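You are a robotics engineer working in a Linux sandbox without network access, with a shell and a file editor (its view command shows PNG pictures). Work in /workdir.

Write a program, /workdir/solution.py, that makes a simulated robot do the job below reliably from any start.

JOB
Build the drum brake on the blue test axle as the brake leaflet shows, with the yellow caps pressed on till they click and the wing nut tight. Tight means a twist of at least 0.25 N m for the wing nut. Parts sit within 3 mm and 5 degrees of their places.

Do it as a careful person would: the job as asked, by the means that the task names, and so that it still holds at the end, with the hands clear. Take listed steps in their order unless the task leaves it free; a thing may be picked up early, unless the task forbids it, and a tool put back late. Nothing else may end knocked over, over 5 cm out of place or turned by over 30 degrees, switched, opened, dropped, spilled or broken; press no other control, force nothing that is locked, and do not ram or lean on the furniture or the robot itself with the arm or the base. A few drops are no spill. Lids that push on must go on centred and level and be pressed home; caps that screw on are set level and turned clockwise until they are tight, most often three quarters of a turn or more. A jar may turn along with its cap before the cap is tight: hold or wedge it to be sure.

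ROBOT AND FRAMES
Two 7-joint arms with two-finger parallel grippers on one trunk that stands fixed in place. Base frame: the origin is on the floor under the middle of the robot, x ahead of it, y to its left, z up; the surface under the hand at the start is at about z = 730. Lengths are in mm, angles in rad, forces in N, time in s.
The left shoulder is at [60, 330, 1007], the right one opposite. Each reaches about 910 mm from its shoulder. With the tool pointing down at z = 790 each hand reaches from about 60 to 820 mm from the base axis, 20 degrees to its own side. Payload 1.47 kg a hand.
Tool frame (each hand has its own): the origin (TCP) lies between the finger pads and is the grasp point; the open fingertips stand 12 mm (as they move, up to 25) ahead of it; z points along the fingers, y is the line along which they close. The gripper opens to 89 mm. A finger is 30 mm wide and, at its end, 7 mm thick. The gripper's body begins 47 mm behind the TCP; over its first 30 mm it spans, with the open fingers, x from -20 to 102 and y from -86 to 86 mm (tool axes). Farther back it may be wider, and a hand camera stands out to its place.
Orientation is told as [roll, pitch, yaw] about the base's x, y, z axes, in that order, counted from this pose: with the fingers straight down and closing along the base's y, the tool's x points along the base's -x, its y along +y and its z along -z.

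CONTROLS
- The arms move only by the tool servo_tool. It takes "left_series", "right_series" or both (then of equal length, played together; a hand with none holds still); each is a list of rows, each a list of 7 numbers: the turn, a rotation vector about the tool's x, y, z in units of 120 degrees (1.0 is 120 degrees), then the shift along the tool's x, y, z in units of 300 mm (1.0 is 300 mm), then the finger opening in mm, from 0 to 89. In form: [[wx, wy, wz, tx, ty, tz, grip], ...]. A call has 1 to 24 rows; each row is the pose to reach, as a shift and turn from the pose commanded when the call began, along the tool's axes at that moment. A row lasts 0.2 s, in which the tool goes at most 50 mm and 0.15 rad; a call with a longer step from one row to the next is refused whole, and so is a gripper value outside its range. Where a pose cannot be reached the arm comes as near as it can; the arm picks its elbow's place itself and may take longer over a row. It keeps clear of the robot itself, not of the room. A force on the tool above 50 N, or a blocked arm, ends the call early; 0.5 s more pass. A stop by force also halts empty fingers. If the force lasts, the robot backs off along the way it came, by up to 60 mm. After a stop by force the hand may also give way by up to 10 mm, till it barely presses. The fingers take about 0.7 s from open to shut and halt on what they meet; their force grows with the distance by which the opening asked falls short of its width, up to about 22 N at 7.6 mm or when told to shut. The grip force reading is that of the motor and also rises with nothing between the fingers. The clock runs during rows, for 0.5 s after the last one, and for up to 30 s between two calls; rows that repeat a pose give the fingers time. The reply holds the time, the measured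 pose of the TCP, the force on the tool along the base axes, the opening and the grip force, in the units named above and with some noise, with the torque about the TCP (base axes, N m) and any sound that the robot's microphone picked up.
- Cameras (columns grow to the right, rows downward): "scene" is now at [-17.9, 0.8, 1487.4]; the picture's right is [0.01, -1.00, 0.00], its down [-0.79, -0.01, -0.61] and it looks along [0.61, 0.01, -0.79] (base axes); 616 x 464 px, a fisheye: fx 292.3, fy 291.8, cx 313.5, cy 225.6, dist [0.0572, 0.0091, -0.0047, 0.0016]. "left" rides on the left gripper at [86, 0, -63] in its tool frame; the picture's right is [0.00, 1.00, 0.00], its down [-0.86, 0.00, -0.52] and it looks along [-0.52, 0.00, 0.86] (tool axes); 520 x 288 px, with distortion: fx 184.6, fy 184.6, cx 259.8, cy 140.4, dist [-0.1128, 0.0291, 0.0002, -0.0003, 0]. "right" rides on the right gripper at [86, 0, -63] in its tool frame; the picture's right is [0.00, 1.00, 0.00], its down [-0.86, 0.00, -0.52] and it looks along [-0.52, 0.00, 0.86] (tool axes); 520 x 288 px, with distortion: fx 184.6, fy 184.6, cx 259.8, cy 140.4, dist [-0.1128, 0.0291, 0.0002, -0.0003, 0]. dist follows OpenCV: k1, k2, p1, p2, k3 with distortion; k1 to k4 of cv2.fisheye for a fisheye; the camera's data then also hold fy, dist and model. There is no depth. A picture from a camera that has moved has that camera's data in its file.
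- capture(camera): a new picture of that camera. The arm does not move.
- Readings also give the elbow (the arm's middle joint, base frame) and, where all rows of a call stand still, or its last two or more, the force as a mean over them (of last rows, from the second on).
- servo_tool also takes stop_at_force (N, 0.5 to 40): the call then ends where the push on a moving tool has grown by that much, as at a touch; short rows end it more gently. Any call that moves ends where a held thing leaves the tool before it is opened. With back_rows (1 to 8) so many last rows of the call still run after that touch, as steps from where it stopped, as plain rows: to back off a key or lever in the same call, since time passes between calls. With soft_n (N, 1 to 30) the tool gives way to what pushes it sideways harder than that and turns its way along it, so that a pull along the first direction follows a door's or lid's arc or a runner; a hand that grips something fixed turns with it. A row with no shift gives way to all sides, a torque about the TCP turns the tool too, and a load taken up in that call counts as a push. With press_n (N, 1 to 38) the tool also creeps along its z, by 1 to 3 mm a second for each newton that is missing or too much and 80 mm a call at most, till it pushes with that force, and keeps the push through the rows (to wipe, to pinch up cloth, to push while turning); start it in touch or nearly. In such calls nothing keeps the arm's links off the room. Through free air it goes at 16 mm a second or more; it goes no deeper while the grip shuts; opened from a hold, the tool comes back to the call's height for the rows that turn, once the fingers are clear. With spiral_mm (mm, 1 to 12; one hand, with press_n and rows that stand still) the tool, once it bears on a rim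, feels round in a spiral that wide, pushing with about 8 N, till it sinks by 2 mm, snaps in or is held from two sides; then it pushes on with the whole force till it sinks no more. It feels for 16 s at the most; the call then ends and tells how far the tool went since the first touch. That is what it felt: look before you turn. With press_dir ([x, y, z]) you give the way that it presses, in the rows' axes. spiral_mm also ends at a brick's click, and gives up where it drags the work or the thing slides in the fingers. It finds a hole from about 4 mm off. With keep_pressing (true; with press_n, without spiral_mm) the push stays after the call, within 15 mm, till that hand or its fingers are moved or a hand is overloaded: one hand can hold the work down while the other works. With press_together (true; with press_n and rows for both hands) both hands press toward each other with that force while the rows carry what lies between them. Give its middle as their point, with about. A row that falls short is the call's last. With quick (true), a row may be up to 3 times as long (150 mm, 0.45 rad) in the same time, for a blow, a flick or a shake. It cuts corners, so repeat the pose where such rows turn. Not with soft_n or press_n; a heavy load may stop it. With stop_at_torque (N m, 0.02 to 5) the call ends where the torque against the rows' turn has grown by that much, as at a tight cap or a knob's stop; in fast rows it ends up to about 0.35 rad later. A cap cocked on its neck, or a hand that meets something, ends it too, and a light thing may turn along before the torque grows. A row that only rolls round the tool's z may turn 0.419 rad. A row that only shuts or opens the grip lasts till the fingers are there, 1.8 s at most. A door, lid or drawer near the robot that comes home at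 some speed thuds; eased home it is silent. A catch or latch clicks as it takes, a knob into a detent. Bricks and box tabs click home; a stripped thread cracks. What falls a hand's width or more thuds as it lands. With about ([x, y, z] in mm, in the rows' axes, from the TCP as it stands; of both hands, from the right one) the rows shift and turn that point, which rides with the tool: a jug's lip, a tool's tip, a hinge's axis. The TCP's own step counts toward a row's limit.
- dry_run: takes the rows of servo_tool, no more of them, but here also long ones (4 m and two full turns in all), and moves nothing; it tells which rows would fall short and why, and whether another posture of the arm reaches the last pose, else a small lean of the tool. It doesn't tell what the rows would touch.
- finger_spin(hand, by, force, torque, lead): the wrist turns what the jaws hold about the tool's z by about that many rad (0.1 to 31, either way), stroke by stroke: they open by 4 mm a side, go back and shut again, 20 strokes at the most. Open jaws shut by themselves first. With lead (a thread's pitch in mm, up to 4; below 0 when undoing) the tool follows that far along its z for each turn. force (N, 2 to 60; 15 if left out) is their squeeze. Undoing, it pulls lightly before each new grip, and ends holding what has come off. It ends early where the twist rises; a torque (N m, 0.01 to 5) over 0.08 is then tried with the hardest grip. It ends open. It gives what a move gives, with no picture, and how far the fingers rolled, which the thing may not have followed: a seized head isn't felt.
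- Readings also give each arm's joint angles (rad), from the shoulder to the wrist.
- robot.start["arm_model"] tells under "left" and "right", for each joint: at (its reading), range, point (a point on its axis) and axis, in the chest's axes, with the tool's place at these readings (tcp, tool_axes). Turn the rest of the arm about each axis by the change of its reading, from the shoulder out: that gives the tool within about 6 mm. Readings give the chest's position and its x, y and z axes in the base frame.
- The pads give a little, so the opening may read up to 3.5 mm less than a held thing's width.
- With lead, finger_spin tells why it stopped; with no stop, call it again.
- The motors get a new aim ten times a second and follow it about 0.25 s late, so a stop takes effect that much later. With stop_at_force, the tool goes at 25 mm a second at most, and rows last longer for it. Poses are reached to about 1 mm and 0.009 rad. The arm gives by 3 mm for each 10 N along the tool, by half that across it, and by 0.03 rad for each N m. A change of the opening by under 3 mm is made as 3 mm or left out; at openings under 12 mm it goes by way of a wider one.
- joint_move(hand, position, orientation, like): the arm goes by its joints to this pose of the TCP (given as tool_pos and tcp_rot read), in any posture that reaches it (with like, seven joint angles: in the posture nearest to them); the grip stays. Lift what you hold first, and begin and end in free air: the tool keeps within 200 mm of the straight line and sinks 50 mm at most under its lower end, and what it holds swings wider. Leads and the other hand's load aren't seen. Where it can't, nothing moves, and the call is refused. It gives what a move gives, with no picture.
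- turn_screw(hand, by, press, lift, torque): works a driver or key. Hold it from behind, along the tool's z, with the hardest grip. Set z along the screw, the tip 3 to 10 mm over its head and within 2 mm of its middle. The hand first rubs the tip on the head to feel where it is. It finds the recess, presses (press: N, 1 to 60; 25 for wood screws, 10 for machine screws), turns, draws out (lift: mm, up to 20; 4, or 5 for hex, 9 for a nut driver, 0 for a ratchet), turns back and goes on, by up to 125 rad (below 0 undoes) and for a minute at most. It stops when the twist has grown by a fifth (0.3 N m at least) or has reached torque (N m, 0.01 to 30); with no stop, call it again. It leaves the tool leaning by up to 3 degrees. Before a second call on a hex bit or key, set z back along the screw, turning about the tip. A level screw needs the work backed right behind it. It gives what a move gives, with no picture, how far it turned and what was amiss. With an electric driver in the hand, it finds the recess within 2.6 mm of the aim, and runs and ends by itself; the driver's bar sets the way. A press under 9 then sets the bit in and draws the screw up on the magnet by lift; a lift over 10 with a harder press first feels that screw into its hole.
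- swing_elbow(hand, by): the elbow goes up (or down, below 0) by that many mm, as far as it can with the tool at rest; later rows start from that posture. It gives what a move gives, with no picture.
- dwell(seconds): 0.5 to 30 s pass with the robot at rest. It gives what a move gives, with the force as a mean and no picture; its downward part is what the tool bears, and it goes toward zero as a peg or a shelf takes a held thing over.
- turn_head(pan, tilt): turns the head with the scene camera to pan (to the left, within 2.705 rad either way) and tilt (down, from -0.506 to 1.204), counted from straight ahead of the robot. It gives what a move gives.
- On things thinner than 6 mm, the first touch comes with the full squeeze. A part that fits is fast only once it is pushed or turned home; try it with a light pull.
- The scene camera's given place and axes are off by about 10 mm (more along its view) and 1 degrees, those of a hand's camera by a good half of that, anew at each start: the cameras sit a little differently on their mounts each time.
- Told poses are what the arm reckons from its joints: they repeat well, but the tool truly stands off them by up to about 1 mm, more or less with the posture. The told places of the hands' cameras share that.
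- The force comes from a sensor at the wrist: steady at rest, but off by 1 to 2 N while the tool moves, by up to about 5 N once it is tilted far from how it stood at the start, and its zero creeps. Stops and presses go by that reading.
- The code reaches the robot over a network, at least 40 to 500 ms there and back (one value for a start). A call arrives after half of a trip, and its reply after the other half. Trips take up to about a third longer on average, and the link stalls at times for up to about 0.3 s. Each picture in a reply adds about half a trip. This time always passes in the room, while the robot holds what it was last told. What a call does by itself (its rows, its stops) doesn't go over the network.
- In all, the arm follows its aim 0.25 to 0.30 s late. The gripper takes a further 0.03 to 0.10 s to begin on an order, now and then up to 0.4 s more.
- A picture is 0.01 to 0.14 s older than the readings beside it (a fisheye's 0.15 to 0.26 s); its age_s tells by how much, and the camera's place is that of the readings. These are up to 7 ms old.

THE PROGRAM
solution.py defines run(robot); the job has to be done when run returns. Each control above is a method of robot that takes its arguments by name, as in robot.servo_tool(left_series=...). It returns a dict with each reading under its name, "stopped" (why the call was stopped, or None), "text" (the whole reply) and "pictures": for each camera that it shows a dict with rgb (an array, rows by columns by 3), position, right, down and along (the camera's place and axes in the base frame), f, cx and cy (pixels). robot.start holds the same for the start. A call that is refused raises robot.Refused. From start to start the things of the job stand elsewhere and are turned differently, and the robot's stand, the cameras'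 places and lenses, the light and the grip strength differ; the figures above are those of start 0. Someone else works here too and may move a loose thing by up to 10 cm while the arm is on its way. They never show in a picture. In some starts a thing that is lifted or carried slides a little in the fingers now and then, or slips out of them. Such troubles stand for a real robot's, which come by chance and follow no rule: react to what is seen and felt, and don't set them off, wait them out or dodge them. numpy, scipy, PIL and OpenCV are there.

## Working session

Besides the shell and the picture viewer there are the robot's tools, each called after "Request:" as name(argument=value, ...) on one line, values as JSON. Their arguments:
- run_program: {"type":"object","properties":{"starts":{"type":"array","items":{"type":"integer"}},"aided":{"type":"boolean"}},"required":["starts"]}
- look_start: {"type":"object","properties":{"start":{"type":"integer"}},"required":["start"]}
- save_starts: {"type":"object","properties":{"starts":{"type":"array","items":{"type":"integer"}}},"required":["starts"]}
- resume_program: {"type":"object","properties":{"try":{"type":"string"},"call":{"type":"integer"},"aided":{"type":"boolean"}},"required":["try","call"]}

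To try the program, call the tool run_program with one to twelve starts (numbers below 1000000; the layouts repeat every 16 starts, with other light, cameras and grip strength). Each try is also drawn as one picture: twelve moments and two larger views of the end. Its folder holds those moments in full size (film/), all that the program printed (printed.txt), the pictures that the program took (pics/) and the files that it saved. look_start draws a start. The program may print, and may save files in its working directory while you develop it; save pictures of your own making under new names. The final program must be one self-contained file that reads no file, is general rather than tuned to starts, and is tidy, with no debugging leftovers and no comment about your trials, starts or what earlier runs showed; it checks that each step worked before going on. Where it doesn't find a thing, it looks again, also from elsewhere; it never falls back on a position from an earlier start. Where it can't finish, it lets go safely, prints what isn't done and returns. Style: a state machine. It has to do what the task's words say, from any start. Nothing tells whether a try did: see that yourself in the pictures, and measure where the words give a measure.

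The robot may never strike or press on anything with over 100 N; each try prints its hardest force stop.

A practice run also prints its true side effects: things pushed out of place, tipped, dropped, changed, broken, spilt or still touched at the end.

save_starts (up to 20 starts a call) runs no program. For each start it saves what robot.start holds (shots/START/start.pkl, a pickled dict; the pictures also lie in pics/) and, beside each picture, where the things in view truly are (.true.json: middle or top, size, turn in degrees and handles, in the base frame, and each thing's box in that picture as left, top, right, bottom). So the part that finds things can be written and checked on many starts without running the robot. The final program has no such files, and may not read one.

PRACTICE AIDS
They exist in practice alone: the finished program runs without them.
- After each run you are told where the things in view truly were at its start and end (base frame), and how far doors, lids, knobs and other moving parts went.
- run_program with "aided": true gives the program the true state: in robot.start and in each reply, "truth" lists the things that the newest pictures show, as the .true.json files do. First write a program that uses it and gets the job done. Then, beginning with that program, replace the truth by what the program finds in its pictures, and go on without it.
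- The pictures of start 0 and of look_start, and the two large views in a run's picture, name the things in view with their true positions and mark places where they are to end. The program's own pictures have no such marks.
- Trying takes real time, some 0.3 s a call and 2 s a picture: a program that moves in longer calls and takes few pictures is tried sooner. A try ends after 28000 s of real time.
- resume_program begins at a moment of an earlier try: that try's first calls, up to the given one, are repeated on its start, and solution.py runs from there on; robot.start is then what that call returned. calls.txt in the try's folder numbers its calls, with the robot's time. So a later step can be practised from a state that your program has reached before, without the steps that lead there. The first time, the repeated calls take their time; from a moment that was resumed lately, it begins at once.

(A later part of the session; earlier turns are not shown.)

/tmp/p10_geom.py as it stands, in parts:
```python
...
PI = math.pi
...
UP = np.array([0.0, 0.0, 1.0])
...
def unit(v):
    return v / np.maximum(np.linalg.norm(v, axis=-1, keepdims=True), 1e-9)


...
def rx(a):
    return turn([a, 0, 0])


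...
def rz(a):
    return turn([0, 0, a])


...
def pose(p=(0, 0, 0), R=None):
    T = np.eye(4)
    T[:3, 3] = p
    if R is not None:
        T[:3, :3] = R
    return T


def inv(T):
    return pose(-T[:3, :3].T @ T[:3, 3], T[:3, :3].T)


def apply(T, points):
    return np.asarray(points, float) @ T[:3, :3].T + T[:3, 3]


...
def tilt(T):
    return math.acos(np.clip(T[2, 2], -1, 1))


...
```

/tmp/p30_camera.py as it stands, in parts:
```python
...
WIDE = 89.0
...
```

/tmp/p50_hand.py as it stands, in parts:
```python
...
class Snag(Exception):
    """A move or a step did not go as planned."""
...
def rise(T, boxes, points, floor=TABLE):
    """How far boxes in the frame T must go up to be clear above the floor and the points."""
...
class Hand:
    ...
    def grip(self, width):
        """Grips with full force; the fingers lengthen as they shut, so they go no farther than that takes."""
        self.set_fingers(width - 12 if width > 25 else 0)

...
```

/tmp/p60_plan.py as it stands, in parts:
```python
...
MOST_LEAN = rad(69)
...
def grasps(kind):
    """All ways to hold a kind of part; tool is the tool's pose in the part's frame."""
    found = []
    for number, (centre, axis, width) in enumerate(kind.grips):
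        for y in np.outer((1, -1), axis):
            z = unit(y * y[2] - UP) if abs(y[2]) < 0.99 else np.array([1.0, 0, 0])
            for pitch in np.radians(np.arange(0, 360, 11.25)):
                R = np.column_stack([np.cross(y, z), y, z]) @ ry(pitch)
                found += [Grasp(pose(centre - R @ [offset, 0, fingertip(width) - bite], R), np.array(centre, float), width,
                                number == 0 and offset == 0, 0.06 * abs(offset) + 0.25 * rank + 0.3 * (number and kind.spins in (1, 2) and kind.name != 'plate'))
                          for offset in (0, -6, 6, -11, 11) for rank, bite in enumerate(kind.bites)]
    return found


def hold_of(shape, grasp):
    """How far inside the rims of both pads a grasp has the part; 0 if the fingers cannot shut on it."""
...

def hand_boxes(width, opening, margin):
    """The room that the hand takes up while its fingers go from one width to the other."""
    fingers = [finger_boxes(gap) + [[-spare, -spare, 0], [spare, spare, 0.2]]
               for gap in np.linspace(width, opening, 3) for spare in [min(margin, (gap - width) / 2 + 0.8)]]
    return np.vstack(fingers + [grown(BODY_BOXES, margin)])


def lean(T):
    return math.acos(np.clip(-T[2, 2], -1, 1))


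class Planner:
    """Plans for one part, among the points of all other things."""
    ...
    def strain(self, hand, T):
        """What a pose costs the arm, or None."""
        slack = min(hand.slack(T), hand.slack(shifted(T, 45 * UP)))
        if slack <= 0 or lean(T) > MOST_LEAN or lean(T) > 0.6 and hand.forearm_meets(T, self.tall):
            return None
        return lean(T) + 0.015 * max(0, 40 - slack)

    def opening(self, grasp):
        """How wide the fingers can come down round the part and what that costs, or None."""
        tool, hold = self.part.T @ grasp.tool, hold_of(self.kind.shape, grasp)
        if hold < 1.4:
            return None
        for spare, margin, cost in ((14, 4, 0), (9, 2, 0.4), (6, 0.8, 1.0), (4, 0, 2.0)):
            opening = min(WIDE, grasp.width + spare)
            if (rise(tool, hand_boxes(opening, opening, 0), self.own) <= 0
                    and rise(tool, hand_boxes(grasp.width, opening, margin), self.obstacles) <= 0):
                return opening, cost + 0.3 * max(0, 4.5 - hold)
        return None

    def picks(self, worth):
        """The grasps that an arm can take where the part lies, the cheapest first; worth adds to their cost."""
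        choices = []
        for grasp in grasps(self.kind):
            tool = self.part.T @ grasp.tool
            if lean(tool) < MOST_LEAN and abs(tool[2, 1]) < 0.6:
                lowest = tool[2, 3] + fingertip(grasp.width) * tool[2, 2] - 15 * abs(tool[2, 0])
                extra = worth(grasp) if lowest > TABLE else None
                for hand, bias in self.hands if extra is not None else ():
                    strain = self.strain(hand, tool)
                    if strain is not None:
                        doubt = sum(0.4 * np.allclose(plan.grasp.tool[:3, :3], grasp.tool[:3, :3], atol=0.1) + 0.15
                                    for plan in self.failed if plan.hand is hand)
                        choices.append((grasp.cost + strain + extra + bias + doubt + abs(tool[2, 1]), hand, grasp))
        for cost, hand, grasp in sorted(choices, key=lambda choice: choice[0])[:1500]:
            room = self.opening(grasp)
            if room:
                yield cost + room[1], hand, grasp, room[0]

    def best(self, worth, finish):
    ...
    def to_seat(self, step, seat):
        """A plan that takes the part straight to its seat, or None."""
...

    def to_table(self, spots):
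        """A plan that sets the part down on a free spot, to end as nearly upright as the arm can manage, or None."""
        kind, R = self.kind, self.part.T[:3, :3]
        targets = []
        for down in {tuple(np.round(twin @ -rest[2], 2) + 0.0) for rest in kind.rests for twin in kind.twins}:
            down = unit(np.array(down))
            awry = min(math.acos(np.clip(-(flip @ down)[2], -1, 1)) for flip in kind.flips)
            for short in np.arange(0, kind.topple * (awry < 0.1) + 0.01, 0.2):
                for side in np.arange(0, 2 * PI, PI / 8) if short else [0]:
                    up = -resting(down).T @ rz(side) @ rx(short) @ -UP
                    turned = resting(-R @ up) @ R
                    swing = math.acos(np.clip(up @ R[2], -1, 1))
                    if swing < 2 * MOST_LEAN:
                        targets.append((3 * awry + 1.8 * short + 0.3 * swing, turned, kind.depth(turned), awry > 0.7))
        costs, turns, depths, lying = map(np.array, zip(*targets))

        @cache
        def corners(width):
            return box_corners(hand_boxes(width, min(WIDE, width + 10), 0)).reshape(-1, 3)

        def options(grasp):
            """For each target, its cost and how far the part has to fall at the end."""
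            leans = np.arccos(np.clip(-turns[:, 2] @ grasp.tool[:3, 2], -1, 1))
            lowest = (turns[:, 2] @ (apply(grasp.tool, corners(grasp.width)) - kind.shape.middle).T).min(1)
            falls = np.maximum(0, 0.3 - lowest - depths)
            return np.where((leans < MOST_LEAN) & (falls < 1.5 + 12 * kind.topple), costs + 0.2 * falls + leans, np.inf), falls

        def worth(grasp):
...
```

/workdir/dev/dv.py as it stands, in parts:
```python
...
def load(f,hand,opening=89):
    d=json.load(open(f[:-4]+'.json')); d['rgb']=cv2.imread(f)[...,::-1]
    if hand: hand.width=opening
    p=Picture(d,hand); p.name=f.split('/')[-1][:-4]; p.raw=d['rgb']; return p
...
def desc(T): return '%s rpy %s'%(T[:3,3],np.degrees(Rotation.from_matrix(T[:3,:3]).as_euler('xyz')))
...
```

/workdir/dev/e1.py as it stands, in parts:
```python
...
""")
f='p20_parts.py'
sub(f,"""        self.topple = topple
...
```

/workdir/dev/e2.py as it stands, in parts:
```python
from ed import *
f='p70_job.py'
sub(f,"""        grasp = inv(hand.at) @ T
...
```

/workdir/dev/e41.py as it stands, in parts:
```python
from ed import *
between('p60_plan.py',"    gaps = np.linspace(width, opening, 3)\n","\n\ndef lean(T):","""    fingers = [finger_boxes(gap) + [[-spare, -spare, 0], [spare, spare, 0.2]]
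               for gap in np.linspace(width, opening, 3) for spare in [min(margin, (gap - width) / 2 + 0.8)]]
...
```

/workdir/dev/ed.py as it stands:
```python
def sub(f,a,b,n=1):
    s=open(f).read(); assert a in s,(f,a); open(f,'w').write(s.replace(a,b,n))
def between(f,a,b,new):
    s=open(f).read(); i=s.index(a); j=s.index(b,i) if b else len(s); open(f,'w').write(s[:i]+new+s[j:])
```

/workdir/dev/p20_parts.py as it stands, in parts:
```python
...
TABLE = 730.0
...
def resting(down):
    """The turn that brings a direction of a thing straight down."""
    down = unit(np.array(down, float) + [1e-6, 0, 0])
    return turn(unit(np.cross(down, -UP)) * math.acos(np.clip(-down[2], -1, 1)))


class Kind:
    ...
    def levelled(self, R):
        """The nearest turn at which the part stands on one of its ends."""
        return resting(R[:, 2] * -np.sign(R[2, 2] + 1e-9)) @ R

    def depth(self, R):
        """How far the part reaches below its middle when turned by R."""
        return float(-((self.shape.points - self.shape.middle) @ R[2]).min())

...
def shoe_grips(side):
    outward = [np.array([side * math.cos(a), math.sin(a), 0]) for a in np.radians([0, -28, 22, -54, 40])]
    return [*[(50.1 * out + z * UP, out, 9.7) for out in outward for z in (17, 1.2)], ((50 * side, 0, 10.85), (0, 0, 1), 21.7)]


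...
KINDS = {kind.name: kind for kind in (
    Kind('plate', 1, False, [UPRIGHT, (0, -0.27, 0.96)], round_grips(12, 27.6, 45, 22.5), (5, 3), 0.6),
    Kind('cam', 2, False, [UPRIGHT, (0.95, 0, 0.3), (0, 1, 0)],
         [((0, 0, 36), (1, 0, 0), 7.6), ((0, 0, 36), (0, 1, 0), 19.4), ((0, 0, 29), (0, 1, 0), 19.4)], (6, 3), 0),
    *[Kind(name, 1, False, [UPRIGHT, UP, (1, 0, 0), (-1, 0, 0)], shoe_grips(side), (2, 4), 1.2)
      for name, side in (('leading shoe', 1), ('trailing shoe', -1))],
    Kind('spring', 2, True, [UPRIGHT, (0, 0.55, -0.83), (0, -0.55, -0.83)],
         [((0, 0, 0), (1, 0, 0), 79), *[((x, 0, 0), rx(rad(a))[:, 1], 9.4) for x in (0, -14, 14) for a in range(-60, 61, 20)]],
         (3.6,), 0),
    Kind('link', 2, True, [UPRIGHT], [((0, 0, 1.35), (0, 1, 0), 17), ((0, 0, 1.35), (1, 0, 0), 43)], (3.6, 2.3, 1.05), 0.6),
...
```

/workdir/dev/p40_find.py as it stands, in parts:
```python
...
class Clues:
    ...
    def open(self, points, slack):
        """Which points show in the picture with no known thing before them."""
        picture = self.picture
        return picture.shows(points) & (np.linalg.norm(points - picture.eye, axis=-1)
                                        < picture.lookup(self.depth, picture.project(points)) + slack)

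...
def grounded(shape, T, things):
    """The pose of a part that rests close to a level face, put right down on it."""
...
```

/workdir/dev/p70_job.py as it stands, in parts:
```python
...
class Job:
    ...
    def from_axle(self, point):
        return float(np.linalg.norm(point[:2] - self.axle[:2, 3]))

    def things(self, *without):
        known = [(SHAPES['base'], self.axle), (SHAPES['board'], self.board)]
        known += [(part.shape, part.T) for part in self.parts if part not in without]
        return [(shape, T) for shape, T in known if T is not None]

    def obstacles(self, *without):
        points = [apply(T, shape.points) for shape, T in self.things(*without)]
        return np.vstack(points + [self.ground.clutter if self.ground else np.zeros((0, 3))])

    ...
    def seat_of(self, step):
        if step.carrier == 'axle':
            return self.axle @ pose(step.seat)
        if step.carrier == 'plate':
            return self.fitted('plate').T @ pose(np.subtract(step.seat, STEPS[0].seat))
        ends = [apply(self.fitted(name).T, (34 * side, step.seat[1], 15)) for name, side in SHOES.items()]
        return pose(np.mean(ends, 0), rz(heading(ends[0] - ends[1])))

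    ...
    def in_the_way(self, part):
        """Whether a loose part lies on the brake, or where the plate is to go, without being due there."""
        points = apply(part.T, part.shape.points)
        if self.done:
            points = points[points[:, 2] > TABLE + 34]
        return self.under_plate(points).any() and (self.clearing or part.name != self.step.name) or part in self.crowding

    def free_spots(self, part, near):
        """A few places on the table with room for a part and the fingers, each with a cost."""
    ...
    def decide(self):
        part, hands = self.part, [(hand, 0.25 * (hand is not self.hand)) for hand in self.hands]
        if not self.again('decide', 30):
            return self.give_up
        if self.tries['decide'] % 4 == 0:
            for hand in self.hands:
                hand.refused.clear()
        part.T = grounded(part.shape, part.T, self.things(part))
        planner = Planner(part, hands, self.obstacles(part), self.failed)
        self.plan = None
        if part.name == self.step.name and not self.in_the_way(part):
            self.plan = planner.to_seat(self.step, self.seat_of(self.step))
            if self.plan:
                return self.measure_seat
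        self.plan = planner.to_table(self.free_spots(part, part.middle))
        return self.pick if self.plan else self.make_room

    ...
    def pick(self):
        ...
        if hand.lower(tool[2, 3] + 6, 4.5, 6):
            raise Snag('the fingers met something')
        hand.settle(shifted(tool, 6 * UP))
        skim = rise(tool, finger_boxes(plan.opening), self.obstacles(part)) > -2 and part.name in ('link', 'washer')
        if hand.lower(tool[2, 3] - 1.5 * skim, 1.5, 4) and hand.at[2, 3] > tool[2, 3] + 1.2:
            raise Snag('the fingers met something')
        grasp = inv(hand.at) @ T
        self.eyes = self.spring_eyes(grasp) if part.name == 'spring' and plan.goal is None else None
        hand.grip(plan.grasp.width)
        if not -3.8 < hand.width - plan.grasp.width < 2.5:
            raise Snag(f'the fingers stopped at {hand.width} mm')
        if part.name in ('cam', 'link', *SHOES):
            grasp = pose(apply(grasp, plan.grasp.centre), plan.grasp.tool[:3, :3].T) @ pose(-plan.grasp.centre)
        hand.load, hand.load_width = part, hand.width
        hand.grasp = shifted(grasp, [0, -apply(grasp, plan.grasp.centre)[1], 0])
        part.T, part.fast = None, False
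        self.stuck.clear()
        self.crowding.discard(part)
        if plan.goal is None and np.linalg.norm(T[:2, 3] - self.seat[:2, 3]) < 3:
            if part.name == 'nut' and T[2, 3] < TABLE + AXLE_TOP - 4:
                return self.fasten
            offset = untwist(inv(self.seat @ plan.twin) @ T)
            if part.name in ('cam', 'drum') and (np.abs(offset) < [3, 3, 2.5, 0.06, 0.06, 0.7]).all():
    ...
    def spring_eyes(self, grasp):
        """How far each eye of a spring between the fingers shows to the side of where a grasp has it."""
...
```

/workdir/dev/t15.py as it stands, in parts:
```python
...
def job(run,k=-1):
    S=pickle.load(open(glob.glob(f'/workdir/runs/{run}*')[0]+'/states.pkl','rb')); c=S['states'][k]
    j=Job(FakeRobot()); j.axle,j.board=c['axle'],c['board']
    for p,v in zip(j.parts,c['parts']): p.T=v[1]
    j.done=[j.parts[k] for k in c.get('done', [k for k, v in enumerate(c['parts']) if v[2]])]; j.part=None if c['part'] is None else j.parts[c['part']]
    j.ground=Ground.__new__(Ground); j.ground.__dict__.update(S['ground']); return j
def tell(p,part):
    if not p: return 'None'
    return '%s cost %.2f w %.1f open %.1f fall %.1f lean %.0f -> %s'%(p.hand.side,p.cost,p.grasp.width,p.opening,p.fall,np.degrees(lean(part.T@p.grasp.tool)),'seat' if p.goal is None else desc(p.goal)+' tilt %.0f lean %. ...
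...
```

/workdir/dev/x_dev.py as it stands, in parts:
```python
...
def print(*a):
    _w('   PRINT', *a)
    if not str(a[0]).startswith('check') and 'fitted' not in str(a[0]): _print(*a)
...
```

```bash
cd /workdir/dev && cat > e3.py <<'E'
from ed import *
f='p70_job.py'
sub(f,"""        hand.grip(plan.grasp.width)
        if not -3.8 < hand.width - plan.grasp.width < 2.5:
            raise Snag(f'the fingers stopped at {hand.width} mm')
""","""        hand.grip(plan.grasp.width)
        if not -3.8 < hand.width - plan.grasp.width < 2.5:
            raise Snag(f'the fingers stopped at {hand.width} mm')
        if self.eyes is not None:
            first, second = self.spring_eyes(grasp) - self.eyes
            grasp = grasp @ pose([0, (first + second) / 2, 0], rz((second - first) / 68))
""")
f='p60_plan.py'
sub(f,"""        targets = []
        for down in""","""        targets = [(9, R, kind.depth(R), False)]
        for down in""")
sub(f,"""            return np.where((leans < MOST_LEAN) & (falls < 1.5 + 12 * kind.topple), costs + 0.2 * falls + leans, np.inf), falls
""","""            prices = costs + 0.2 * falls + leans + 6 * (falls > 1.5 + 12 * kind.topple)
            return np.where((leans < MOST_LEAN) & (falls < 14), prices, np.inf), falls
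""")
E
python3 e3.py && cat res.py && cat t24.py && grep -n "^[A-Z]" /workdir/runs/036_start324/trace.txt | awk '/DROP_ON/{c++} c>=2' | grep -v CHOOSE | head -60 | cut -c1-60 | paste - - - 
```

```text
# res.py TRY CALL [state] [extra.py]: builds solution.py so that it goes on from a snapshot of that try
import sys,pickle,zlib,base64,glob,os
run=glob.glob('/workdir/runs/%s*'%sys.argv[1])[0]; call=int(sys.argv[2])
d=pickle.load(open(run+'/states.pkl','rb'))
c=[s for s in d['states'] if s['call']<=call and s['state']==(sys.argv[3] if len(sys.argv)>3 else 'choose')][-1]
print(c['state'],c['call'],c['steps'])
g=d['ground']; g={k:v for k,v in g.items() if k not in('bare','redness')}
blob=base64.b64encode(zlib.compress(pickle.dumps(dict(snap=c,ground=g,call=call)),9)).decode()
open('x_resume.py','w').write('\nimport zlib as _z, base64 as _b\n_RESUME = _pk.loads(_z.decompress(_b.b64decode(%r)))\n'%blob+(open(sys.argv[4]).read() if len(sys.argv)>4 else ''))
os.system('sh mk.sh x_resume.py')
from t15 import *
for run in ('035_start311','035_start307','035_start308','035_start306','035_start312','035_start314','035_start315'):
    S=pickle.load(open(glob.glob(f'/workdir/runs/{run}*')[0]+'/states.pkl','rb'))['states']
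    seen=set()
    for k,s in enumerate(S):
        if s['state']=='measure_seat':
            j=job(run,k); part=j.part
            if part.name not in ('link','washer','cap') or part.name in seen: continue
            seen.add(part.name)
            pl=Planner(part,[(h,0) for h in j.hands],j.obstacles(part),[]); p=pl.to_seat(j.step,j.seat_of(j.step))
            print(run,part.name,part.T[2,3].round(1),tell(p,part),p and desc(p.grasp.tool@pose(R=DOWN)),p and p.release)
369:DROP_ON #590 t889 cpu82 spring 	383:INSPECT #602 t909 cpu82 spring 	388:DECIDE #611 t923 cpu85 spring 
389:MAKE_ROOM #611 t923 cpu91 spring 	390:INSPECT #611 t923 cpu91 spring 	395:DECIDE #620 t944 cpu93 spring 
396:MAKE_ROOM #620 t944 cpu98 spring 	398:TAKE_BACK #620 t944 cpu98  	401:INSPECT #620 t944 cpu98 spring 
406:DECIDE #629 t963 cpu99 spring 	407:MAKE_ROOM #629 t963 cpu103 spring 	408:INSPECT #629 t963 cpu103 spring 
413:DECIDE #638 t984 cpu104 spring 	414:MAKE_ROOM #638 t984 cpu109 spring 	416:TAKE_BACK #638 t984 cpu109  
419:INSPECT #638 t984 cpu109 trailing shoe 	424:DECIDE #647 t1003 cpu109 trailing shoe 	426:PICK #647 t1003 cpu114 trailing shoe [0.38 0.77 0.32]
432:EXTRACT #666 t1037 cpu114 trailing shoe 	433:SET_DOWN #667 t1040 cpu114 trailing shoe 	445:INSPECT #677 t1056 cpu115 spring 
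450:DECIDE #686 t1070 cpu116 spring 	451:MAKE_ROOM #686 t1070 cpu120 spring 	452:INSPECT #686 t1070 cpu120 spring 
457:DECIDE #695 t1088 cpu121 spring 	458:MAKE_ROOM #695 t1088 cpu124 spring 	460:INSPECT #695 t1088 cpu124 spring 
465:DECIDE #704 t1107 cpu125 spring 	466:MAKE_ROOM #704 t1107 cpu129 spring 	467:INSPECT #704 t1107 cpu129 spring 
472:DECIDE #713 t1126 cpu130 spring 	473:MAKE_ROOM #713 t1126 cpu135 spring 	475:INSPECT #713 t1126 cpu135 spring 
480:DECIDE #722 t1144 cpu136 spring 	481:MAKE_ROOM #722 t1144 cpu140 spring 	483:INSPECT #722 t1144 cpu140 spring 
488:DECIDE #731 t1162 cpu141 spring 	489:MAKE_ROOM #731 t1162 cpu145 spring 	491:INSPECT #731 t1162 cpu145 spring 
496:DECIDE #740 t1181 cpu146 spring 	497:MAKE_ROOM #740 t1181 cpu150 spring 	499:INSPECT #740 t1181 cpu150 spring 
504:DECIDE #749 t1199 cpu151 spring 	505:MAKE_ROOM #749 t1199 cpu155 spring 	507:TAKE_BACK #749 t1199 cpu155  
510:INSPECT #749 t1199 cpu155 leading shoe 	515:DECIDE #758 t1217 cpu156 leading shoe 	517:PICK #758 t1217 cpu162 leading shoe [ 0.73  0.34 -0.12]
525:EXTRACT #784 t1260 cpu163 leading shoe 	526:SET_DOWN #785 t1262 cpu163 leading shoe 	538:INSPECT #795 t1280 cpu163 spring 
543:DECIDE #804 t1294 cpu164 spring 	544:MAKE_ROOM #804 t1294 cpu166 spring 	545:INSPECT #804 t1294 cpu166 spring 
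551:DECIDE #814 t1312 cpu167 spring 	552:MAKE_ROOM #814 t1312 cpu171 spring 	554:INSPECT #814 t1312 cpu171 spring 
559:DECIDE #823 t1332 cpu172 spring 	560:MAKE_ROOM #823 t1332 cpu174 spring 	562:INSPECT #823 t1332 cpu174 spring 
```

```bash
cd /workdir/dev && cat > t33.py <<'E'
from t15 import *
run='036_start324'
S=pickle.load(open(glob.glob(f'/workdir/runs/{run}*')[0]+'/states.pkl','rb'))['states']
for k,s in enumerate(S):
    if s['state']=='decide' and 600<s['call']<900:
        j=job(run,k); part=j.part
        if part.name!='spring': continue
        part.T=grounded(part.shape,part.T,j.things(part)); t=time.time()
        pl=Planner(part,[(h,0) for h in j.hands],j.obstacles(part),[]); p=pl.to_table(j.free_spots(part,part.middle))
        print(s['call'],len(j.done),desc(inv(j.axle)@part.T),tell(p,part),'%.0fs'%(time.time()-t),flush=True)
E
timeout 550 python3 t33.py
```

```text
611 5 [-0.11 16.41 50.45] rpy [ 0.   0.  -2.2] None 41s
620 5 [-0.45 16.55 51.12] rpy [-0.    0.   -1.37] None 32s
629 4 [ -1.56 -21.29  48.93] rpy [-0.    0.   -1.21] None 33s
638 4 [ -1.32 -20.82  48.93] rpy [-0.    0.   -0.35] None 36s
686 3 [ 0.26 23.51 45.  ] rpy [  0.11  13.38 175.32] None 33s
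695 3 [ 0.42 23.78 45.07] rpy [ -0.17  13.49 174.99] None 34s
704 3 [ -4.74 -22.8   39.64] rpy [   0.     -0.   -174.32] None 44s
713 3 [ -4.58 -22.67  39.64] rpy [  -0.     -0.   -173.83] None 42s
722 3 [ 0.38 23.81 45.1 ] rpy [  2.98  13.48 174.77] None 34s
731 3 [ 0.15 23.64 44.96] rpy [ -5.    13.18 175.21] None 32s
740 3 [ 0.17 23.87 45.05] rpy [ -4.53  13.35 175.26] None 31s
749 3 [ -4.56 -22.47  39.64] rpy [  -0.     -0.   -173.61] None 31s
804 2 [-7.16 26.93 40.79] rpy [-49.72  -1.76 -11.96] None 29s
814 2 [-7.11 27.38 40.  ] rpy [ 44.38  -0.74 -11.72] None 30s
823 2 [-7.25 27.13 40.75] rpy [ 50.99  -1.57 -11.61] None 29s
832 2 [-7.07 27.17 40.82] rpy [ 55.06  -1.39 -11.9 ] None 29s
```

```bash
cd /workdir/dev && cat > t34.py <<'E'
from t15 import *
run='036_start324'
S=pickle.load(open(glob.glob(f'/workdir/runs/{run}*')[0]+'/states.pkl','rb'))['states']
print(len(grasps(KINDS['spring'])))
for k,s in enumerate(S):
    if s['state']=='decide' and s['call'] in (611,704,804,823):
        j=job(run,k); part=j.part
        part.T=grounded(part.shape,part.T,j.things(part)); t=time.time()
        pl=Planner(part,[(h,0) for h in j.hands],j.obstacles(part),[]); ok=[]
        print(s['call'],[(p.name,desc(inv(j.axle)@p.T)) for p in j.parts if p.T is not None and j.from_axle(p.middle)<60 and p.name=='spring'])
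        for g in grasps(part.kind):
            tool=part.T@g.tool
            if lean(tool)<MOST_LEAN and abs(tool[2,1])<0.6:
                r=pl.opening(g)
                if r: ok.append((g.width,round(np.degrees(lean(tool))),g.centre[0],r[0],round(r[1],1),[pl.strain(h,tool) is not None for h in j.hands]))
                elif g.width>70 and lean(tool)<0.3 and g.plain: print('   end', round(np.degrees(lean(tool))),hold_of(part.shape,g),rise(tool,hand_boxes(83,83,0),pl.own),rise(tool,hand_boxes(79,83,0),pl.obstacles))
        print(len(ok),ok[:8],'%.0fs'%(time.time()-t),flush=True)
E
timeout 550 python3 t34.py
```

```text
7040
611 [('spring', '[-0.11 16.41 50.45] rpy [ 0.   0.  -2.2]'), ('spring', '[ -1.31 -21.36  49.99] rpy [ 0.    0.   -1.03]')]
   end 0 4.5 -25.0 10.046243667602539
   end 11 5.359312809639796 -25.0 11.180183410644531
   end 11 5.3593128096398 -25.0 12.678908348083496
   end 0 4.5 -25.0 10.046243667602539
   end 11 5.359312809639796 -25.0 12.678908348083496
   end 11 5.3593128096398 -25.0 11.180183410644531
0 [] 24s
704 [('spring', '[ 0.43 23.61 45.14] rpy [ -0.17  13.49 175.05]'), ('spring', '[ -4.74 -22.8   39.64] rpy [   0.     -0.   -174.32]')]
   end 0 4.5 -25.0 20.857372283935547
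   end 11 5.359312809639796 -25.0 20.036413192749023
   end 11 5.3593128096398 -25.0 23.688526153564453
   end 0 4.5 -25.0 20.857372283935547
   end 11 5.359312809639796 -25.0 23.688526153564453
   end 11 5.3593128096398 -25.0 20.036413192749023
0 [] 24s
804 [('spring', '[-7.16 26.93 40.79] rpy [-49.72  -1.76 -11.96]'), ('spring', '[ -4.51 -22.74  39.69] rpy [  -0.     -0.01 -173.63]')]
   end 16 6.8446854971362505 -25.0 5.752166748046875
   end 5 7.41366333561902 -25.0 6.27349853515625
   end 7 7.836084230840985 -25.0 11.162296295166016
   end 7 7.836084230840989 -25.0 11.177505493164062
   end 5 7.4136633356190185 -25.0 6.282936096191406
   end 16 6.8446854971362505 -25.0 5.752166748046875
0 [] 31s
823 [('spring', '[-7.25 27.13 40.75] rpy [ 50.99  -1.57 -11.61]'), ('spring', '[ -4.18 -22.8   39.29] rpy [  -0.     -0.01 -173.66]')]
   end 17 8.095714784695137 -25.0 5.818010330200195
   end 5 7.836084230840985 -25.0 3.083547592163086
   end 6 7.413663335619017 -25.0 10.923709869384766
   end 6 7.4136633356190185 -25.0 11.06466293334961
   end 5 7.836084230840985 -25.0 6.111976623535156
   end 17 8.095714784695137 -25.0 5.818010330200195
0 [] 25s
```

```bash
cd /workdir/dev && cat > e4.py <<'E'
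from ed import *
f='p60_plan.py'
sub(f,"""        tool, hold = self.part.T @ grasp.tool, hold_of(self.kind.shape, grasp)
        if hold < 1.4:
            return None
        for spare, margin, cost in ((14, 4, 0), (9, 2, 0.4), (6, 0.8, 1.0), (4, 0, 2.0)):
            opening = min(WIDE, grasp.width + spare)
            if (rise(tool, hand_boxes(opening, opening, 0), self.own) <= 0
                    and rise(tool, hand_boxes(grasp.width, opening, margin), self.obstacles) <= 0):
                return opening, cost + 0.3 * max(0, 4.5 - hold)
        return None
""","""        tool, room = self.part.T @ grasp.tool, None
        for spare, margin, cost in ((4, 0, 2.0), (6, 0.8, 1.0), (9, 2, 0.4), (14, 4, 0)):
            opening = min(WIDE, grasp.width + spare)
            if rise(tool, hand_boxes(grasp.width, opening, margin), self.obstacles) > 0:
                break
            if rise(tool, hand_boxes(opening, opening, 0), self.own) <= 0:
                room = opening, cost
        hold = hold_of(self.kind.shape, grasp) if room else 0
        return (room[0], room[1] + 0.3 * max(0, 4.5 - hold)) if hold > 1.4 else None
""")
sub(f,"""        for cost, hand, grasp in sorted(choices, key=lambda choice: choice[0])[:1500]:
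            room = self.opening(grasp)
            if room:
                yield cost + room[1], hand, grasp, room[0]
""","""        openings = cache(lambda number: self.opening(grasps(self.kind)[number]))
        for cost, hand, number in sorted(choices, key=lambda choice: choice[0]):
            room = openings(number)
            if room:
                yield cost + room[1], hand, grasps(self.kind)[number], room[0]
""")
sub(f,"""        for grasp in grasps(self.kind):
            tool = self.part.T @ grasp.tool
            if lean""","""        for number, grasp in enumerate(grasps(self.kind)):
            tool = self.part.T @ grasp.tool
            if lean""")
sub(f,"abs(tool[2, 1]), hand, grasp))","abs(tool[2, 1]), hand, number))")
sub(f,"def hand_boxes(","@cache\ndef hand_boxes(")
f='p20_parts.py'
sub(f,"for x in (0, -14, 14) for a in range(-60, 61, 20)]],\n         (3.6,), 0),","for x in (0, -18, 18) for a in range(-60, 61, 20)]],\n         (3.6, 2), 0),")
f='p60_plan.py'
sub(f,"number == 0 and offset == 0,","number == 0 and offset == 0 and (rank == 0 or kind.name != 'spring'),")
E
python3 e4.py && sed -i 's/600<s\[.call.\]<900/s["call"] in (611,686,704,804,823) or 900<s["call"]<1100/' t33.py && timeout 550 python3 t33.py
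```

```text
611 5 [-0.11 16.41 50.45] rpy [ 0.   0.  -2.2] None 15s
686 3 [ 0.26 23.51 45.  ] rpy [  0.11  13.38 175.32] None 17s
704 3 [ -4.74 -22.8   39.64] rpy [   0.     -0.   -174.32] left cost 7.10 w 9.4 open 13.4 fall 0.3 lean 56 -> [477.22  57.18 734.64] rpy [ 0.    0.   95.55] tilt 0 lean 56 16s
804 2 [-7.16 26.93 40.79] rpy [-49.72  -1.76 -11.96] None 9s
823 2 [-7.25 27.13 40.75] rpy [ 50.99  -1.57 -11.61] None 13s
908 2 [-6.95 27.11 40.51] rpy [ 73.39  -0.01 168.06] None 5s
908 2 [-6.95 27.11 40.51] rpy [ 73.39  -0.01 168.06] None 5s
908 2 [-6.95 27.11 40.51] rpy [ 73.39  -0.01 168.06] None 5sTraceback (most recent call last):
  File "/workdir/dev/t33.py", line 7, in <module>
    if part.name!='spring': continue
       ^^^^^^^^^
AttributeError: 'NoneType' object has no attribute 'name'
```

```bash
cd /workdir/dev && cat > e5.py <<'E'
from ed import *
f='p20_parts.py'
sub(f,"         (3.6, 2), 0),","         (3.6,), 0),")
sub(f,"shoe_grips(side), (2, 4), 1.2)","shoe_grips(side), (2, 4), 0.45)")
f='p60_plan.py'
sub(f,"number == 0 and offset == 0 and (rank == 0 or kind.name != 'spring'),","number == 0 and offset == 0,")
f='p70_job.py'
sub(f,"""        \"\"\"Whether a loose part lies on the brake, or where the plate is to go, without being due there.\"\"\"
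        points = apply(part.T, part.shape.points)
        if self.done:
            points = points[points[:, 2] > TABLE + 34]
""","""        \"\"\"Whether a loose part lies on the plate, or where that is to go, without being due there.\"\"\"
        plate, points = self.parts[0], apply(part.T, part.shape.points)
        if self.done:
            points = points[points[:, 2] > TABLE + 34]
        elif part is not plate and plate.T is not None and np.linalg.norm((part.middle - plate.T[:3, 3])[:2]) < 62:
            return True
""")
E
python3 e5.py && cat > t35.py <<'E'
from t15 import *
for run,calls in (('036_start333',(440,1035)),('036_start322',(546,676,772,869,906,1161))):
  S=pickle.load(open(glob.glob(f'/workdir/runs/{run}*')[0]+'/states.pkl','rb'))['states']
  for k,s in enumerate(S):
    if s['state']=='decide' and s['call'] in calls:
        j=job(run,k); part=j.part
        for it in range(4):
            part.T=grounded(part.shape,part.T,j.things(part)); t=time.time()
            pl=Planner(part,[(h,0) for h in j.hands],j.obstacles(part),[]); p=pl.to_seat(j.step,j.seat_of(j.step)) or pl.to_table(j.free_spots(part,part.middle))
            print(s['call'],desc(part.T),tell(p,part),p and (p.grasp.centre.round(),p.goal is not None and (-p.goal[2,:3]).round(2)),'%.0fs'%(time.time()-t),flush=True)
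            if not p or p.goal is None: break
            R=part.kind.levelled(p.goal[:3,:3]) if tilt(p.goal)<0.7 else p.goal[:3,:3]; part.T=pose(np.r_[apply(p.goal,part.shape.middle)[:2],TABLE+part.kind.depth(R)]-R@part.shape.middle,R)
E
timeout 550 python3 t35.py
```

```text
440 [440.   172.35 751.85] rpy [-180.      0.     87.11] left cost 10.56 w 9.7 open 23.7 fall 0.0 lean 0 -> [404.19 185.63 751.85] rpy [-180.      0.     87.11] tilt 180 lean 0 (array([-46.,  19.,   1.]), array([0., 0., 1.])) 13s
440 [404.19 185.63 751.85] rpy [-180.      0.     87.11] left cost 10.44 w 9.7 open 23.7 fall 0.0 lean 0 -> [404.19 185.63 751.85] rpy [-180.      0.     87.11] tilt 180 lean 0 (array([-46.,  19.,   1.]), array([0., 0., 1.])) 11s
440 [404.19 185.63 751.85] rpy [-180.      0.     87.11] left cost 10.44 w 9.7 open 23.7 fall 0.0 lean 0 -> [404.19 185.63 751.85] rpy [-180.      0.     87.11] tilt 180 lean 0 (array([-46.,  19.,   1.]), array([0., 0., 1.])) 9s
440 [404.19 185.63 751.85] rpy [-180.      0.     87.11] left cost 10.44 w 9.7 open 23.7 fall 0.0 lean 0 -> [404.19 185.63 751.85] rpy [-180.      0.     87.11] tilt 180 lean 0 (array([-46.,  19.,   1.]), array([0., 0., 1.])) 9s
1035 [455.01 203.08 751.85] rpy [-180.     0.    43.3] right cost 10.56 w 9.7 open 23.7 fall 0.0 lean 0 -> [424.19 177.01 751.85] rpy [-180.     0.    43.3] tilt 180 lean 0 (array([-46.,  19.,   1.]), array([0., 0., 1.])) 5s
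1035 [424.19 177.01 751.85] rpy [-180.     0.    43.3] left cost 10.44 w 9.7 open 23.7 fall 0.0 lean 0 -> [424.19 177.01 751.85] rpy [-180.     0.    43.3] tilt 180 lean 0 (array([-46.,  19.,   1.]), array([0., 0., 1.])) 8s
1035 [424.19 177.01 751.85] rpy [-180.     0.    43.3] left cost 10.44 w 9.7 open 23.7 fall 0.0 lean 0 -> [424.19 177.01 751.85] rpy [-180.     0.    43.3] tilt 180 lean 0 (array([-46.,  19.,   1.]), array([0., 0., 1.])) 9s
1035 [424.19 177.01 751.85] rpy [-180.     0.    43.3] left cost 10.44 w 9.7 open 23.7 fall 0.0 lean 0 -> [424.19 177.01 751.85] rpy [-180.     0.    43.3] tilt 180 lean 0 (array([-46.,  19.,   1.]), array([0., 0., 1.])) 11s
546 [414.77 108.77 757.97] rpy [178.63  31.23  85.84] left cost 10.89 w 9.7 open 18.7 fall 0.0 lean 34 -> [343.6  165.68 726.45] rpy [-89.21  90.   148.  ] tilt 90 lean 48 (array([-29., -41.,   1.]), array([ 1.,  0., -0.])) 14s
546 [343.6  165.68 726.45] rpy [-89.21  90.   148.  ] right cost 5.42 w 21.7 open 35.7 fall 0.1 lean 23 -> [346.67 177.76 732.66] rpy [ 9.19 21.09 66.39] tilt 23 lean 67 (array([-50.,   0.,  11.]), array([ 0.36, -0.15, -0.92])) 4s
546 [351.43 182.08 730.  ] rpy [ 0.    0.   64.68] right cost 0.75 w 9.7 open 23.7 fall 0.3 lean 0 -> seat (array([-50.,   0.,  17.]), False) 11s
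676 [344.43 330.9  751.85] rpy [-180.      0.    100.31] left cost 10.87 w 9.7 open 23.7 fall 0.0 lean 0 -> [348.32 312.6  751.85] rpy [-180.      0.    100.31] tilt 180 lean 0 (array([-46.,  19.,   1.]), array([0., 0., 1.])) 7s
676 [348.32 312.6  751.85] rpy [-180.      0.    100.31] left cost 10.81 w 9.7 open 23.7 fall 0.0 lean 0 -> [348.32 312.6  751.85] rpy [-180.      0.    100.31] tilt 180 lean 0 (array([-46.,  19.,   1.]), array([0., 0., 1.])) 7s
676 [348.32 312.6  751.85] rpy [-180.      0.    100.31] left cost 10.81 w 9.7 open 23.7 fall 0.0 lean 0 -> [348.32 312.6  751.85] rpy [-180.      0.    100.31] tilt 180 lean 0 (array([-46.,  19.,   1.]), array([0., 0., 1.])) 7s
676 [348.32 312.6  751.85] rpy [-180.      0.    100.31] left cost 10.81 w 9.7 open 23.7 fall 0.0 lean 0 -> [348.32 312.6  751.85] rpy [-180.      0.    100.31] tilt 180 lean 0 (array([-46.,  19.,   1.]), array([0., 0., 1.])) 8s
772 [318.43 276.57 751.85] rpy [-180.     0.    91.7] right cost 10.74 w 9.7 open 23.7 fall 0.0 lean 0 -> [332.66 237.17 751.85] rpy [-180.     0.    91.7] tilt 180 lean 0 (array([-50.,   0.,   1.]), array([0., 0., 1.])) 8s
772 [332.66 237.17 751.85] rpy [-180.     0.    91.7] left cost 10.60 w 9.7 open 23.7 fall 0.0 lean 0 -> [332.66 237.17 751.85] rpy [-180.     0.    91.7] tilt 180 lean 0 (array([-46.,  19.,   1.]), array([0., 0., 1.])) 6s
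772 [332.66 237.17 751.85] rpy [-180.     0.    91.7] left cost 10.60 w 9.7 open 23.7 fall 0.0 lean 0 -> [332.66 237.17 751.85] rpy [-180.     0.    91.7] tilt 180 lean 0 (array([-46.,  19.,   1.]), array([0., 0., 1.])) 8s
772 [332.66 237.17 751.85] rpy [-180.     0.    91.7] left cost 10.60 w 9.7 open 23.7 fall 0.0 lean 0 -> [332.66 237.17 751.85] rpy [-180.     0.    91.7] tilt 180 lean 0 (array([-46.,  19.,   1.]), array([0., 0., 1.])) 6s
869 [402.2  210.39 751.85] rpy [180.     0.    21.52] left cost 10.50 w 9.7 open 23.7 fall 0.0 lean 67 -> [348.53 257.11 726.45] rpy [-90.    90.   141.52] tilt 90 lean 42 (array([-29., -41.,   1.]), array([ 1.,  0., -0.])) 8s
869 [348.53 257.11 726.45] rpy [-90.    90.   141.52] left cost 5.49 w 21.7 open 35.7 fall 0.0 lean 34 -> [332.3  180.52 739.34] rpy [16.64 15.98 98.17] tilt 23 lean 68 (array([-50.,   0.,  11.]), array([ 0.28, -0.28, -0.92])) 2s
869 [336.07 185.13 730.  ] rpy [ 0.   -0.   95.82] right cost 0.82 w 9.7 open 23.7 fall 0.3 lean 0 -> seat (array([-50.,   0.,  17.]), False) 7s
906 [355.96 143.34 730.29] rpy [-108.07   85.39    3.22] left cost 4.89 w 21.7 open 35.7 fall 0.1 lean 27 -> [338.22 179.33 732.66] rpy [ 9.19 21.09 87.63] tilt 23 lean 67 (array([-50.,   0.,  11.]), array([ 0.36, -0.15, -0.92])) 2s
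906 [341.1  185.08 730.  ] rpy [ 0.    0.   85.91] right cost 0.79 w 9.7 open 23.7 fall 0.3 lean 0 -> seat (array([-50.,   0.,  17.]), False) 7s
1161 [334.31 186.37 751.85] rpy [-180.      0.    103.51] right cost 10.47 w 9.7 open 23.7 fall 0.0 lean 0 -> [330.73 184.23 751.85] rpy [-180.      0.    103.51] tilt 180 lean 0 (array([-46.,  19.,   1.]), array([0., 0., 1.])) 11s
1161 [330.73 184.23 751.85] rpy [-180.      0.    103.51] left cost 10.46 w 9.7 open 23.7 fall 0.0 lean 0 -> [330.73 184.23 751.85] rpy [-180.      0.    103.51] tilt 180 lean 0 (array([-46.,  19.,   1.]), array([0., 0., 1.])) 11s
1161 [330.73 184.23 751.85] rpy [-180.      0.    103.51] left cost 10.46 w 9.7 open 23.7 fall 0.0 lean 0 -> [330.73 184.23 751.85] rpy [-180.      0.    103.51] tilt 180 lean 0 (array([-46.,  19.,   1.]), array([0., 0., 1.])) 10s
1161 [330.73 184.23 751.85] rpy [-180.      0.    103.51] left cost 10.46 w 9.7 open 23.7 fall 0.0 lean 0 -> [330.73 184.23 751.85] rpy [-180.      0.    103.51] tilt 180 lean 0 (array([-46.,  19.,   1.]), array([0., 0., 1.])) 9s
```

```bash
cd /workdir/dev && cat > e6.py <<'E'
from ed import *
f='p60_plan.py'
between(f,"    def to_table(self, spots):","        costs, turns, depths, lying","""    def endings(self):
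        \"\"\"The turns at which the part may be let go on the table, each with its cost and whether it will lie on its side.\"\"\"
        kind, R = self.kind, self.part.T[:3, :3]
        for down in {tuple(np.round(twin @ -rest[2], 2) + 0.0) for rest in kind.rests for twin in kind.twins}:
            down = unit(np.array(down))
            awry = min(math.acos(np.clip(-(flip @ down)[2], -1, 1)) for flip in kind.flips)
            for short in np.arange(0, kind.topple * (awry < 0.1) + 0.01, 0.2):
                for side in np.arange(0, 2 * PI, PI / 8) if short else [0]:
                    up = -resting(down).T @ rz(side) @ rx(short) @ -UP
                    swing = math.acos(np.clip(up @ R[2], -1, 1))
                    if swing < 2 * MOST_LEAN:
                        yield 3 * awry + 1.8 * short + 0.3 * swing, resting(-R @ up) @ R, awry > 0.7

    def to_table(self, spots, anyhow=False):
        \"\"\"A plan that sets the part down on a free spot, as nearly upright as the arm can manage or anyhow, or None.\"\"\"
        kind = self.kind
        most_fall = 14 if anyhow else 1.5 + 12 * kind.topple
""")
sub(f,"""        costs, turns, depths, lying = map(np.array, zip(*targets))
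""","""        costs, turns, lying = map(np.array, zip(*([(0, self.part.T[:3, :3], False)] if anyhow else self.endings())))
        depths = np.array([kind.depth(R) for R in turns])
""")
sub(f,"""            prices = costs + 0.2 * falls + leans + 6 * (falls > 1.5 + 12 * kind.topple)
            return np.where((leans < MOST_LEAN) & (falls < 14), prices, np.inf), falls
""","""            return np.where((leans < MOST_LEAN) & (falls < most_fall), costs + 0.2 * falls + leans, np.inf), falls
""")
f='p70_job.py'
sub(f,"""        self.plan = planner.to_table(self.free_spots(part, part.middle))
""","""        spots = self.free_spots(part, part.middle)
        self.plan = planner.to_table(spots) or planner.to_table(spots, anyhow=True)
""")
f='p20_parts.py'
sub(f,"""    return [*[(50.1 * out + z * UP, out, 9.7) for out in outward for z in (17, 1.2)], ((50 * side, 0, 10.85), (0, 0, 1), 21.7)]
""","""    return [(50.1 * out + z * UP, out, 9.7) for out in outward for z in (17, 1.2)]
""")
E
python3 e6.py && sed -n '/def endings/,/@cache/p' p60_plan.py && timeout 550 python3 t35.py
```

```text
    def endings(self):
        """The turns at which the part may be let go on the table, each with its cost and whether it will lie on its side."""
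        kind, R = self.kind, self.part.T[:3, :3]
        for down in {tuple(np.round(twin @ -rest[2], 2) + 0.0) for rest in kind.rests for twin in kind.twins}:
            down = unit(np.array(down))
            awry = min(math.acos(np.clip(-(flip @ down)[2], -1, 1)) for flip in kind.flips)
            for short in np.arange(0, kind.topple * (awry < 0.1) + 0.01, 0.2):
                for side in np.arange(0, 2 * PI, PI / 8) if short else [0]:
                    up = -resting(down).T @ rz(side) @ rx(short) @ -UP
                    swing = math.acos(np.clip(up @ R[2], -1, 1))
                    if swing < 2 * MOST_LEAN:
                        yield 3 * awry + 1.8 * short + 0.3 * swing, resting(-R @ up) @ R, awry > 0.7

    def to_table(self, spots, anyhow=False):
        """A plan that sets the part down on a free spot, as nearly upright as the arm can manage or anyhow, or None."""
        kind = self.kind
        most_fall = 14 if anyhow else 1.5 + 12 * kind.topple
        costs, turns, lying = map(np.array, zip(*([(0, self.part.T[:3, :3], False)] if anyhow else self.endings())))
        depths = np.array([kind.depth(R) for R in turns])

        @cache
440 [440.   172.35 751.85] rpy [-180.      0.     87.11] left cost 10.99 w 9.7 open 23.7 fall 0.0 lean 0 -> [404.19 185.63 751.85] rpy [-180.      0.     87.11] tilt 180 lean 0 (array([-46.,  19.,   1.]), array([0., 0., 1.])) 10s
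440 [404.19 185.63 751.85] rpy [-180.      0.     87.11] left cost 10.88 w 9.7 open 23.7 fall 0.0 lean 0 -> [404.19 185.63 751.85] rpy [-180.      0.     87.11] tilt 180 lean 0 (array([-46.,  19.,   1.]), array([0., 0., 1.])) 8s
440 [404.19 185.63 751.85] rpy [-180.      0.     87.11] left cost 10.88 w 9.7 open 23.7 fall 0.0 lean 0 -> [404.19 185.63 751.85] rpy [-180.      0.     87.11] tilt 180 lean 0 (array([-46.,  19.,   1.]), array([0., 0., 1.])) 7s
440 [404.19 185.63 751.85] rpy [-180.      0.     87.11] left cost 10.88 w 9.7 open 23.7 fall 0.0 lean 0 -> [404.19 185.63 751.85] rpy [-180.      0.     87.11] tilt 180 lean 0 (array([-46.,  19.,   1.]), array([0., 0., 1.])) 8s
1035 [455.01 203.08 751.85] rpy [-180.     0.    43.3] right cost 11.00 w 9.7 open 23.7 fall 0.0 lean 0 -> [424.19 177.01 751.85] rpy [-180.     0.    43.3] tilt 180 lean 0 (array([-46.,  19.,   1.]), array([0., 0., 1.])) 4s
1035 [424.19 177.01 751.85] rpy [-180.     0.    43.3] left cost 10.52 w 9.7 open 23.7 fall 0.2 lean 45 -> [410.96 164.54 726.45] rpy [-90.   90.  133.3] tilt 90 lean 55 (array([-29., -41.,   1.]), array([ 1.,  0., -0.])) 7s
1035 [410.96 164.54 726.45] rpy [-90.   90.  133.3] None None 10s
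546 [414.77 108.77 757.97] rpy [178.63  31.23  85.84] left cost 10.89 w 9.7 open 18.7 fall 0.0 lean 34 -> [343.6  165.68 726.45] rpy [-89.21  90.   148.  ] tilt 90 lean 48 (array([-29., -41.,   1.]), array([ 1.,  0., -0.])) 8s
546 [343.6  165.68 726.45] rpy [-89.21  90.   148.  ] None None 10s
676 [344.43 330.9  751.85] rpy [-180.      0.    100.31] left cost 11.31 w 9.7 open 23.7 fall 0.0 lean 0 -> [348.32 312.6  751.85] rpy [-180.      0.    100.31] tilt 180 lean 0 (array([-46.,  19.,   1.]), array([0., 0., 1.])) 9s
676 [348.32 312.6  751.85] rpy [-180.      0.    100.31] left cost 11.24 w 9.7 open 23.7 fall 0.0 lean 0 -> [348.32 312.6  751.85] rpy [-180.      0.    100.31] tilt 180 lean 0 (array([-46.,  19.,   1.]), array([0., 0., 1.])) 5s
676 [348.32 312.6  751.85] rpy [-180.      0.    100.31] left cost 11.24 w 9.7 open 23.7 fall 0.0 lean 0 -> [348.32 312.6  751.85] rpy [-180.      0.    100.31] tilt 180 lean 0 (array([-46.,  19.,   1.]), array([0., 0., 1.])) 5s
676 [348.32 312.6  751.85] rpy [-180.      0.    100.31] left cost 11.24 w 9.7 open 23.7 fall 0.0 lean 0 -> [348.32 312.6  751.85] rpy [-180.      0.    100.31] tilt 180 lean 0 (array([-46.,  19.,   1.]), array([0., 0., 1.])) 5s
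772 [318.43 276.57 751.85] rpy [-180.     0.    91.7] left cost 10.94 w 9.7 open 23.7 fall 0.2 lean 45 -> [294.83 138.07 726.45] rpy [-90.   90.  151.7] tilt 90 lean 55 (array([-29., -41.,   1.]), array([ 1.,  0., -0.])) 5s
772 [294.83 138.07 726.45] rpy [-90.   90.  151.7] None None 10s
869 [402.2  210.39 751.85] rpy [180.     0.    21.52] left cost 10.50 w 9.7 open 23.7 fall 0.0 lean 67 -> [348.53 257.11 726.45] rpy [-90.    90.   141.52] tilt 90 lean 42 (array([-29., -41.,   1.]), array([ 1.,  0., -0.])) 7s
869 [348.53 257.11 726.45] rpy [-90.    90.   141.52] None None 8s
906 [355.96 143.34 730.29] rpy [-108.07   85.39    3.22] None None 0s
1161 [334.31 186.37 751.85] rpy [-180.      0.    103.51] right cost 10.91 w 9.7 open 23.7 fall 0.0 lean 0 -> [330.73 184.23 751.85] rpy [-180.      0.    103.51] tilt 180 lean 0 (array([-46.,  19.,   1.]), array([0., 0., 1.])) 8s
1161 [330.73 184.23 751.85] rpy [-180.      0.    103.51] left cost 10.89 w 9.7 open 23.7 fall 0.0 lean 0 -> [330.73 184.23 751.85] rpy [-180.      0.    103.51] tilt 180 lean 0 (array([-46.,  19.,   1.]), array([0., 0., 1.])) 8s
1161 [330.73 184.23 751.85] rpy [-180.      0.    103.51] left cost 10.89 w 9.7 open 23.7 fall 0.0 lean 0 -> [330.73 184.23 751.85] rpy [-180.      0.    103.51] tilt 180 lean 0 (array([-46.,  19.,   1.]), array([0., 0., 1.])) 8s
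1161 [330.73 184.23 751.85] rpy [-180.      0.    103.51] left cost 10.89 w 9.7 open 23.7 fall 0.0 lean 0 -> [330.73 184.23 751.85] rpy [-180.      0.    103.51] tilt 180 lean 0 (array([-46.,  19.,   1.]), array([0., 0., 1.])) 8s
```

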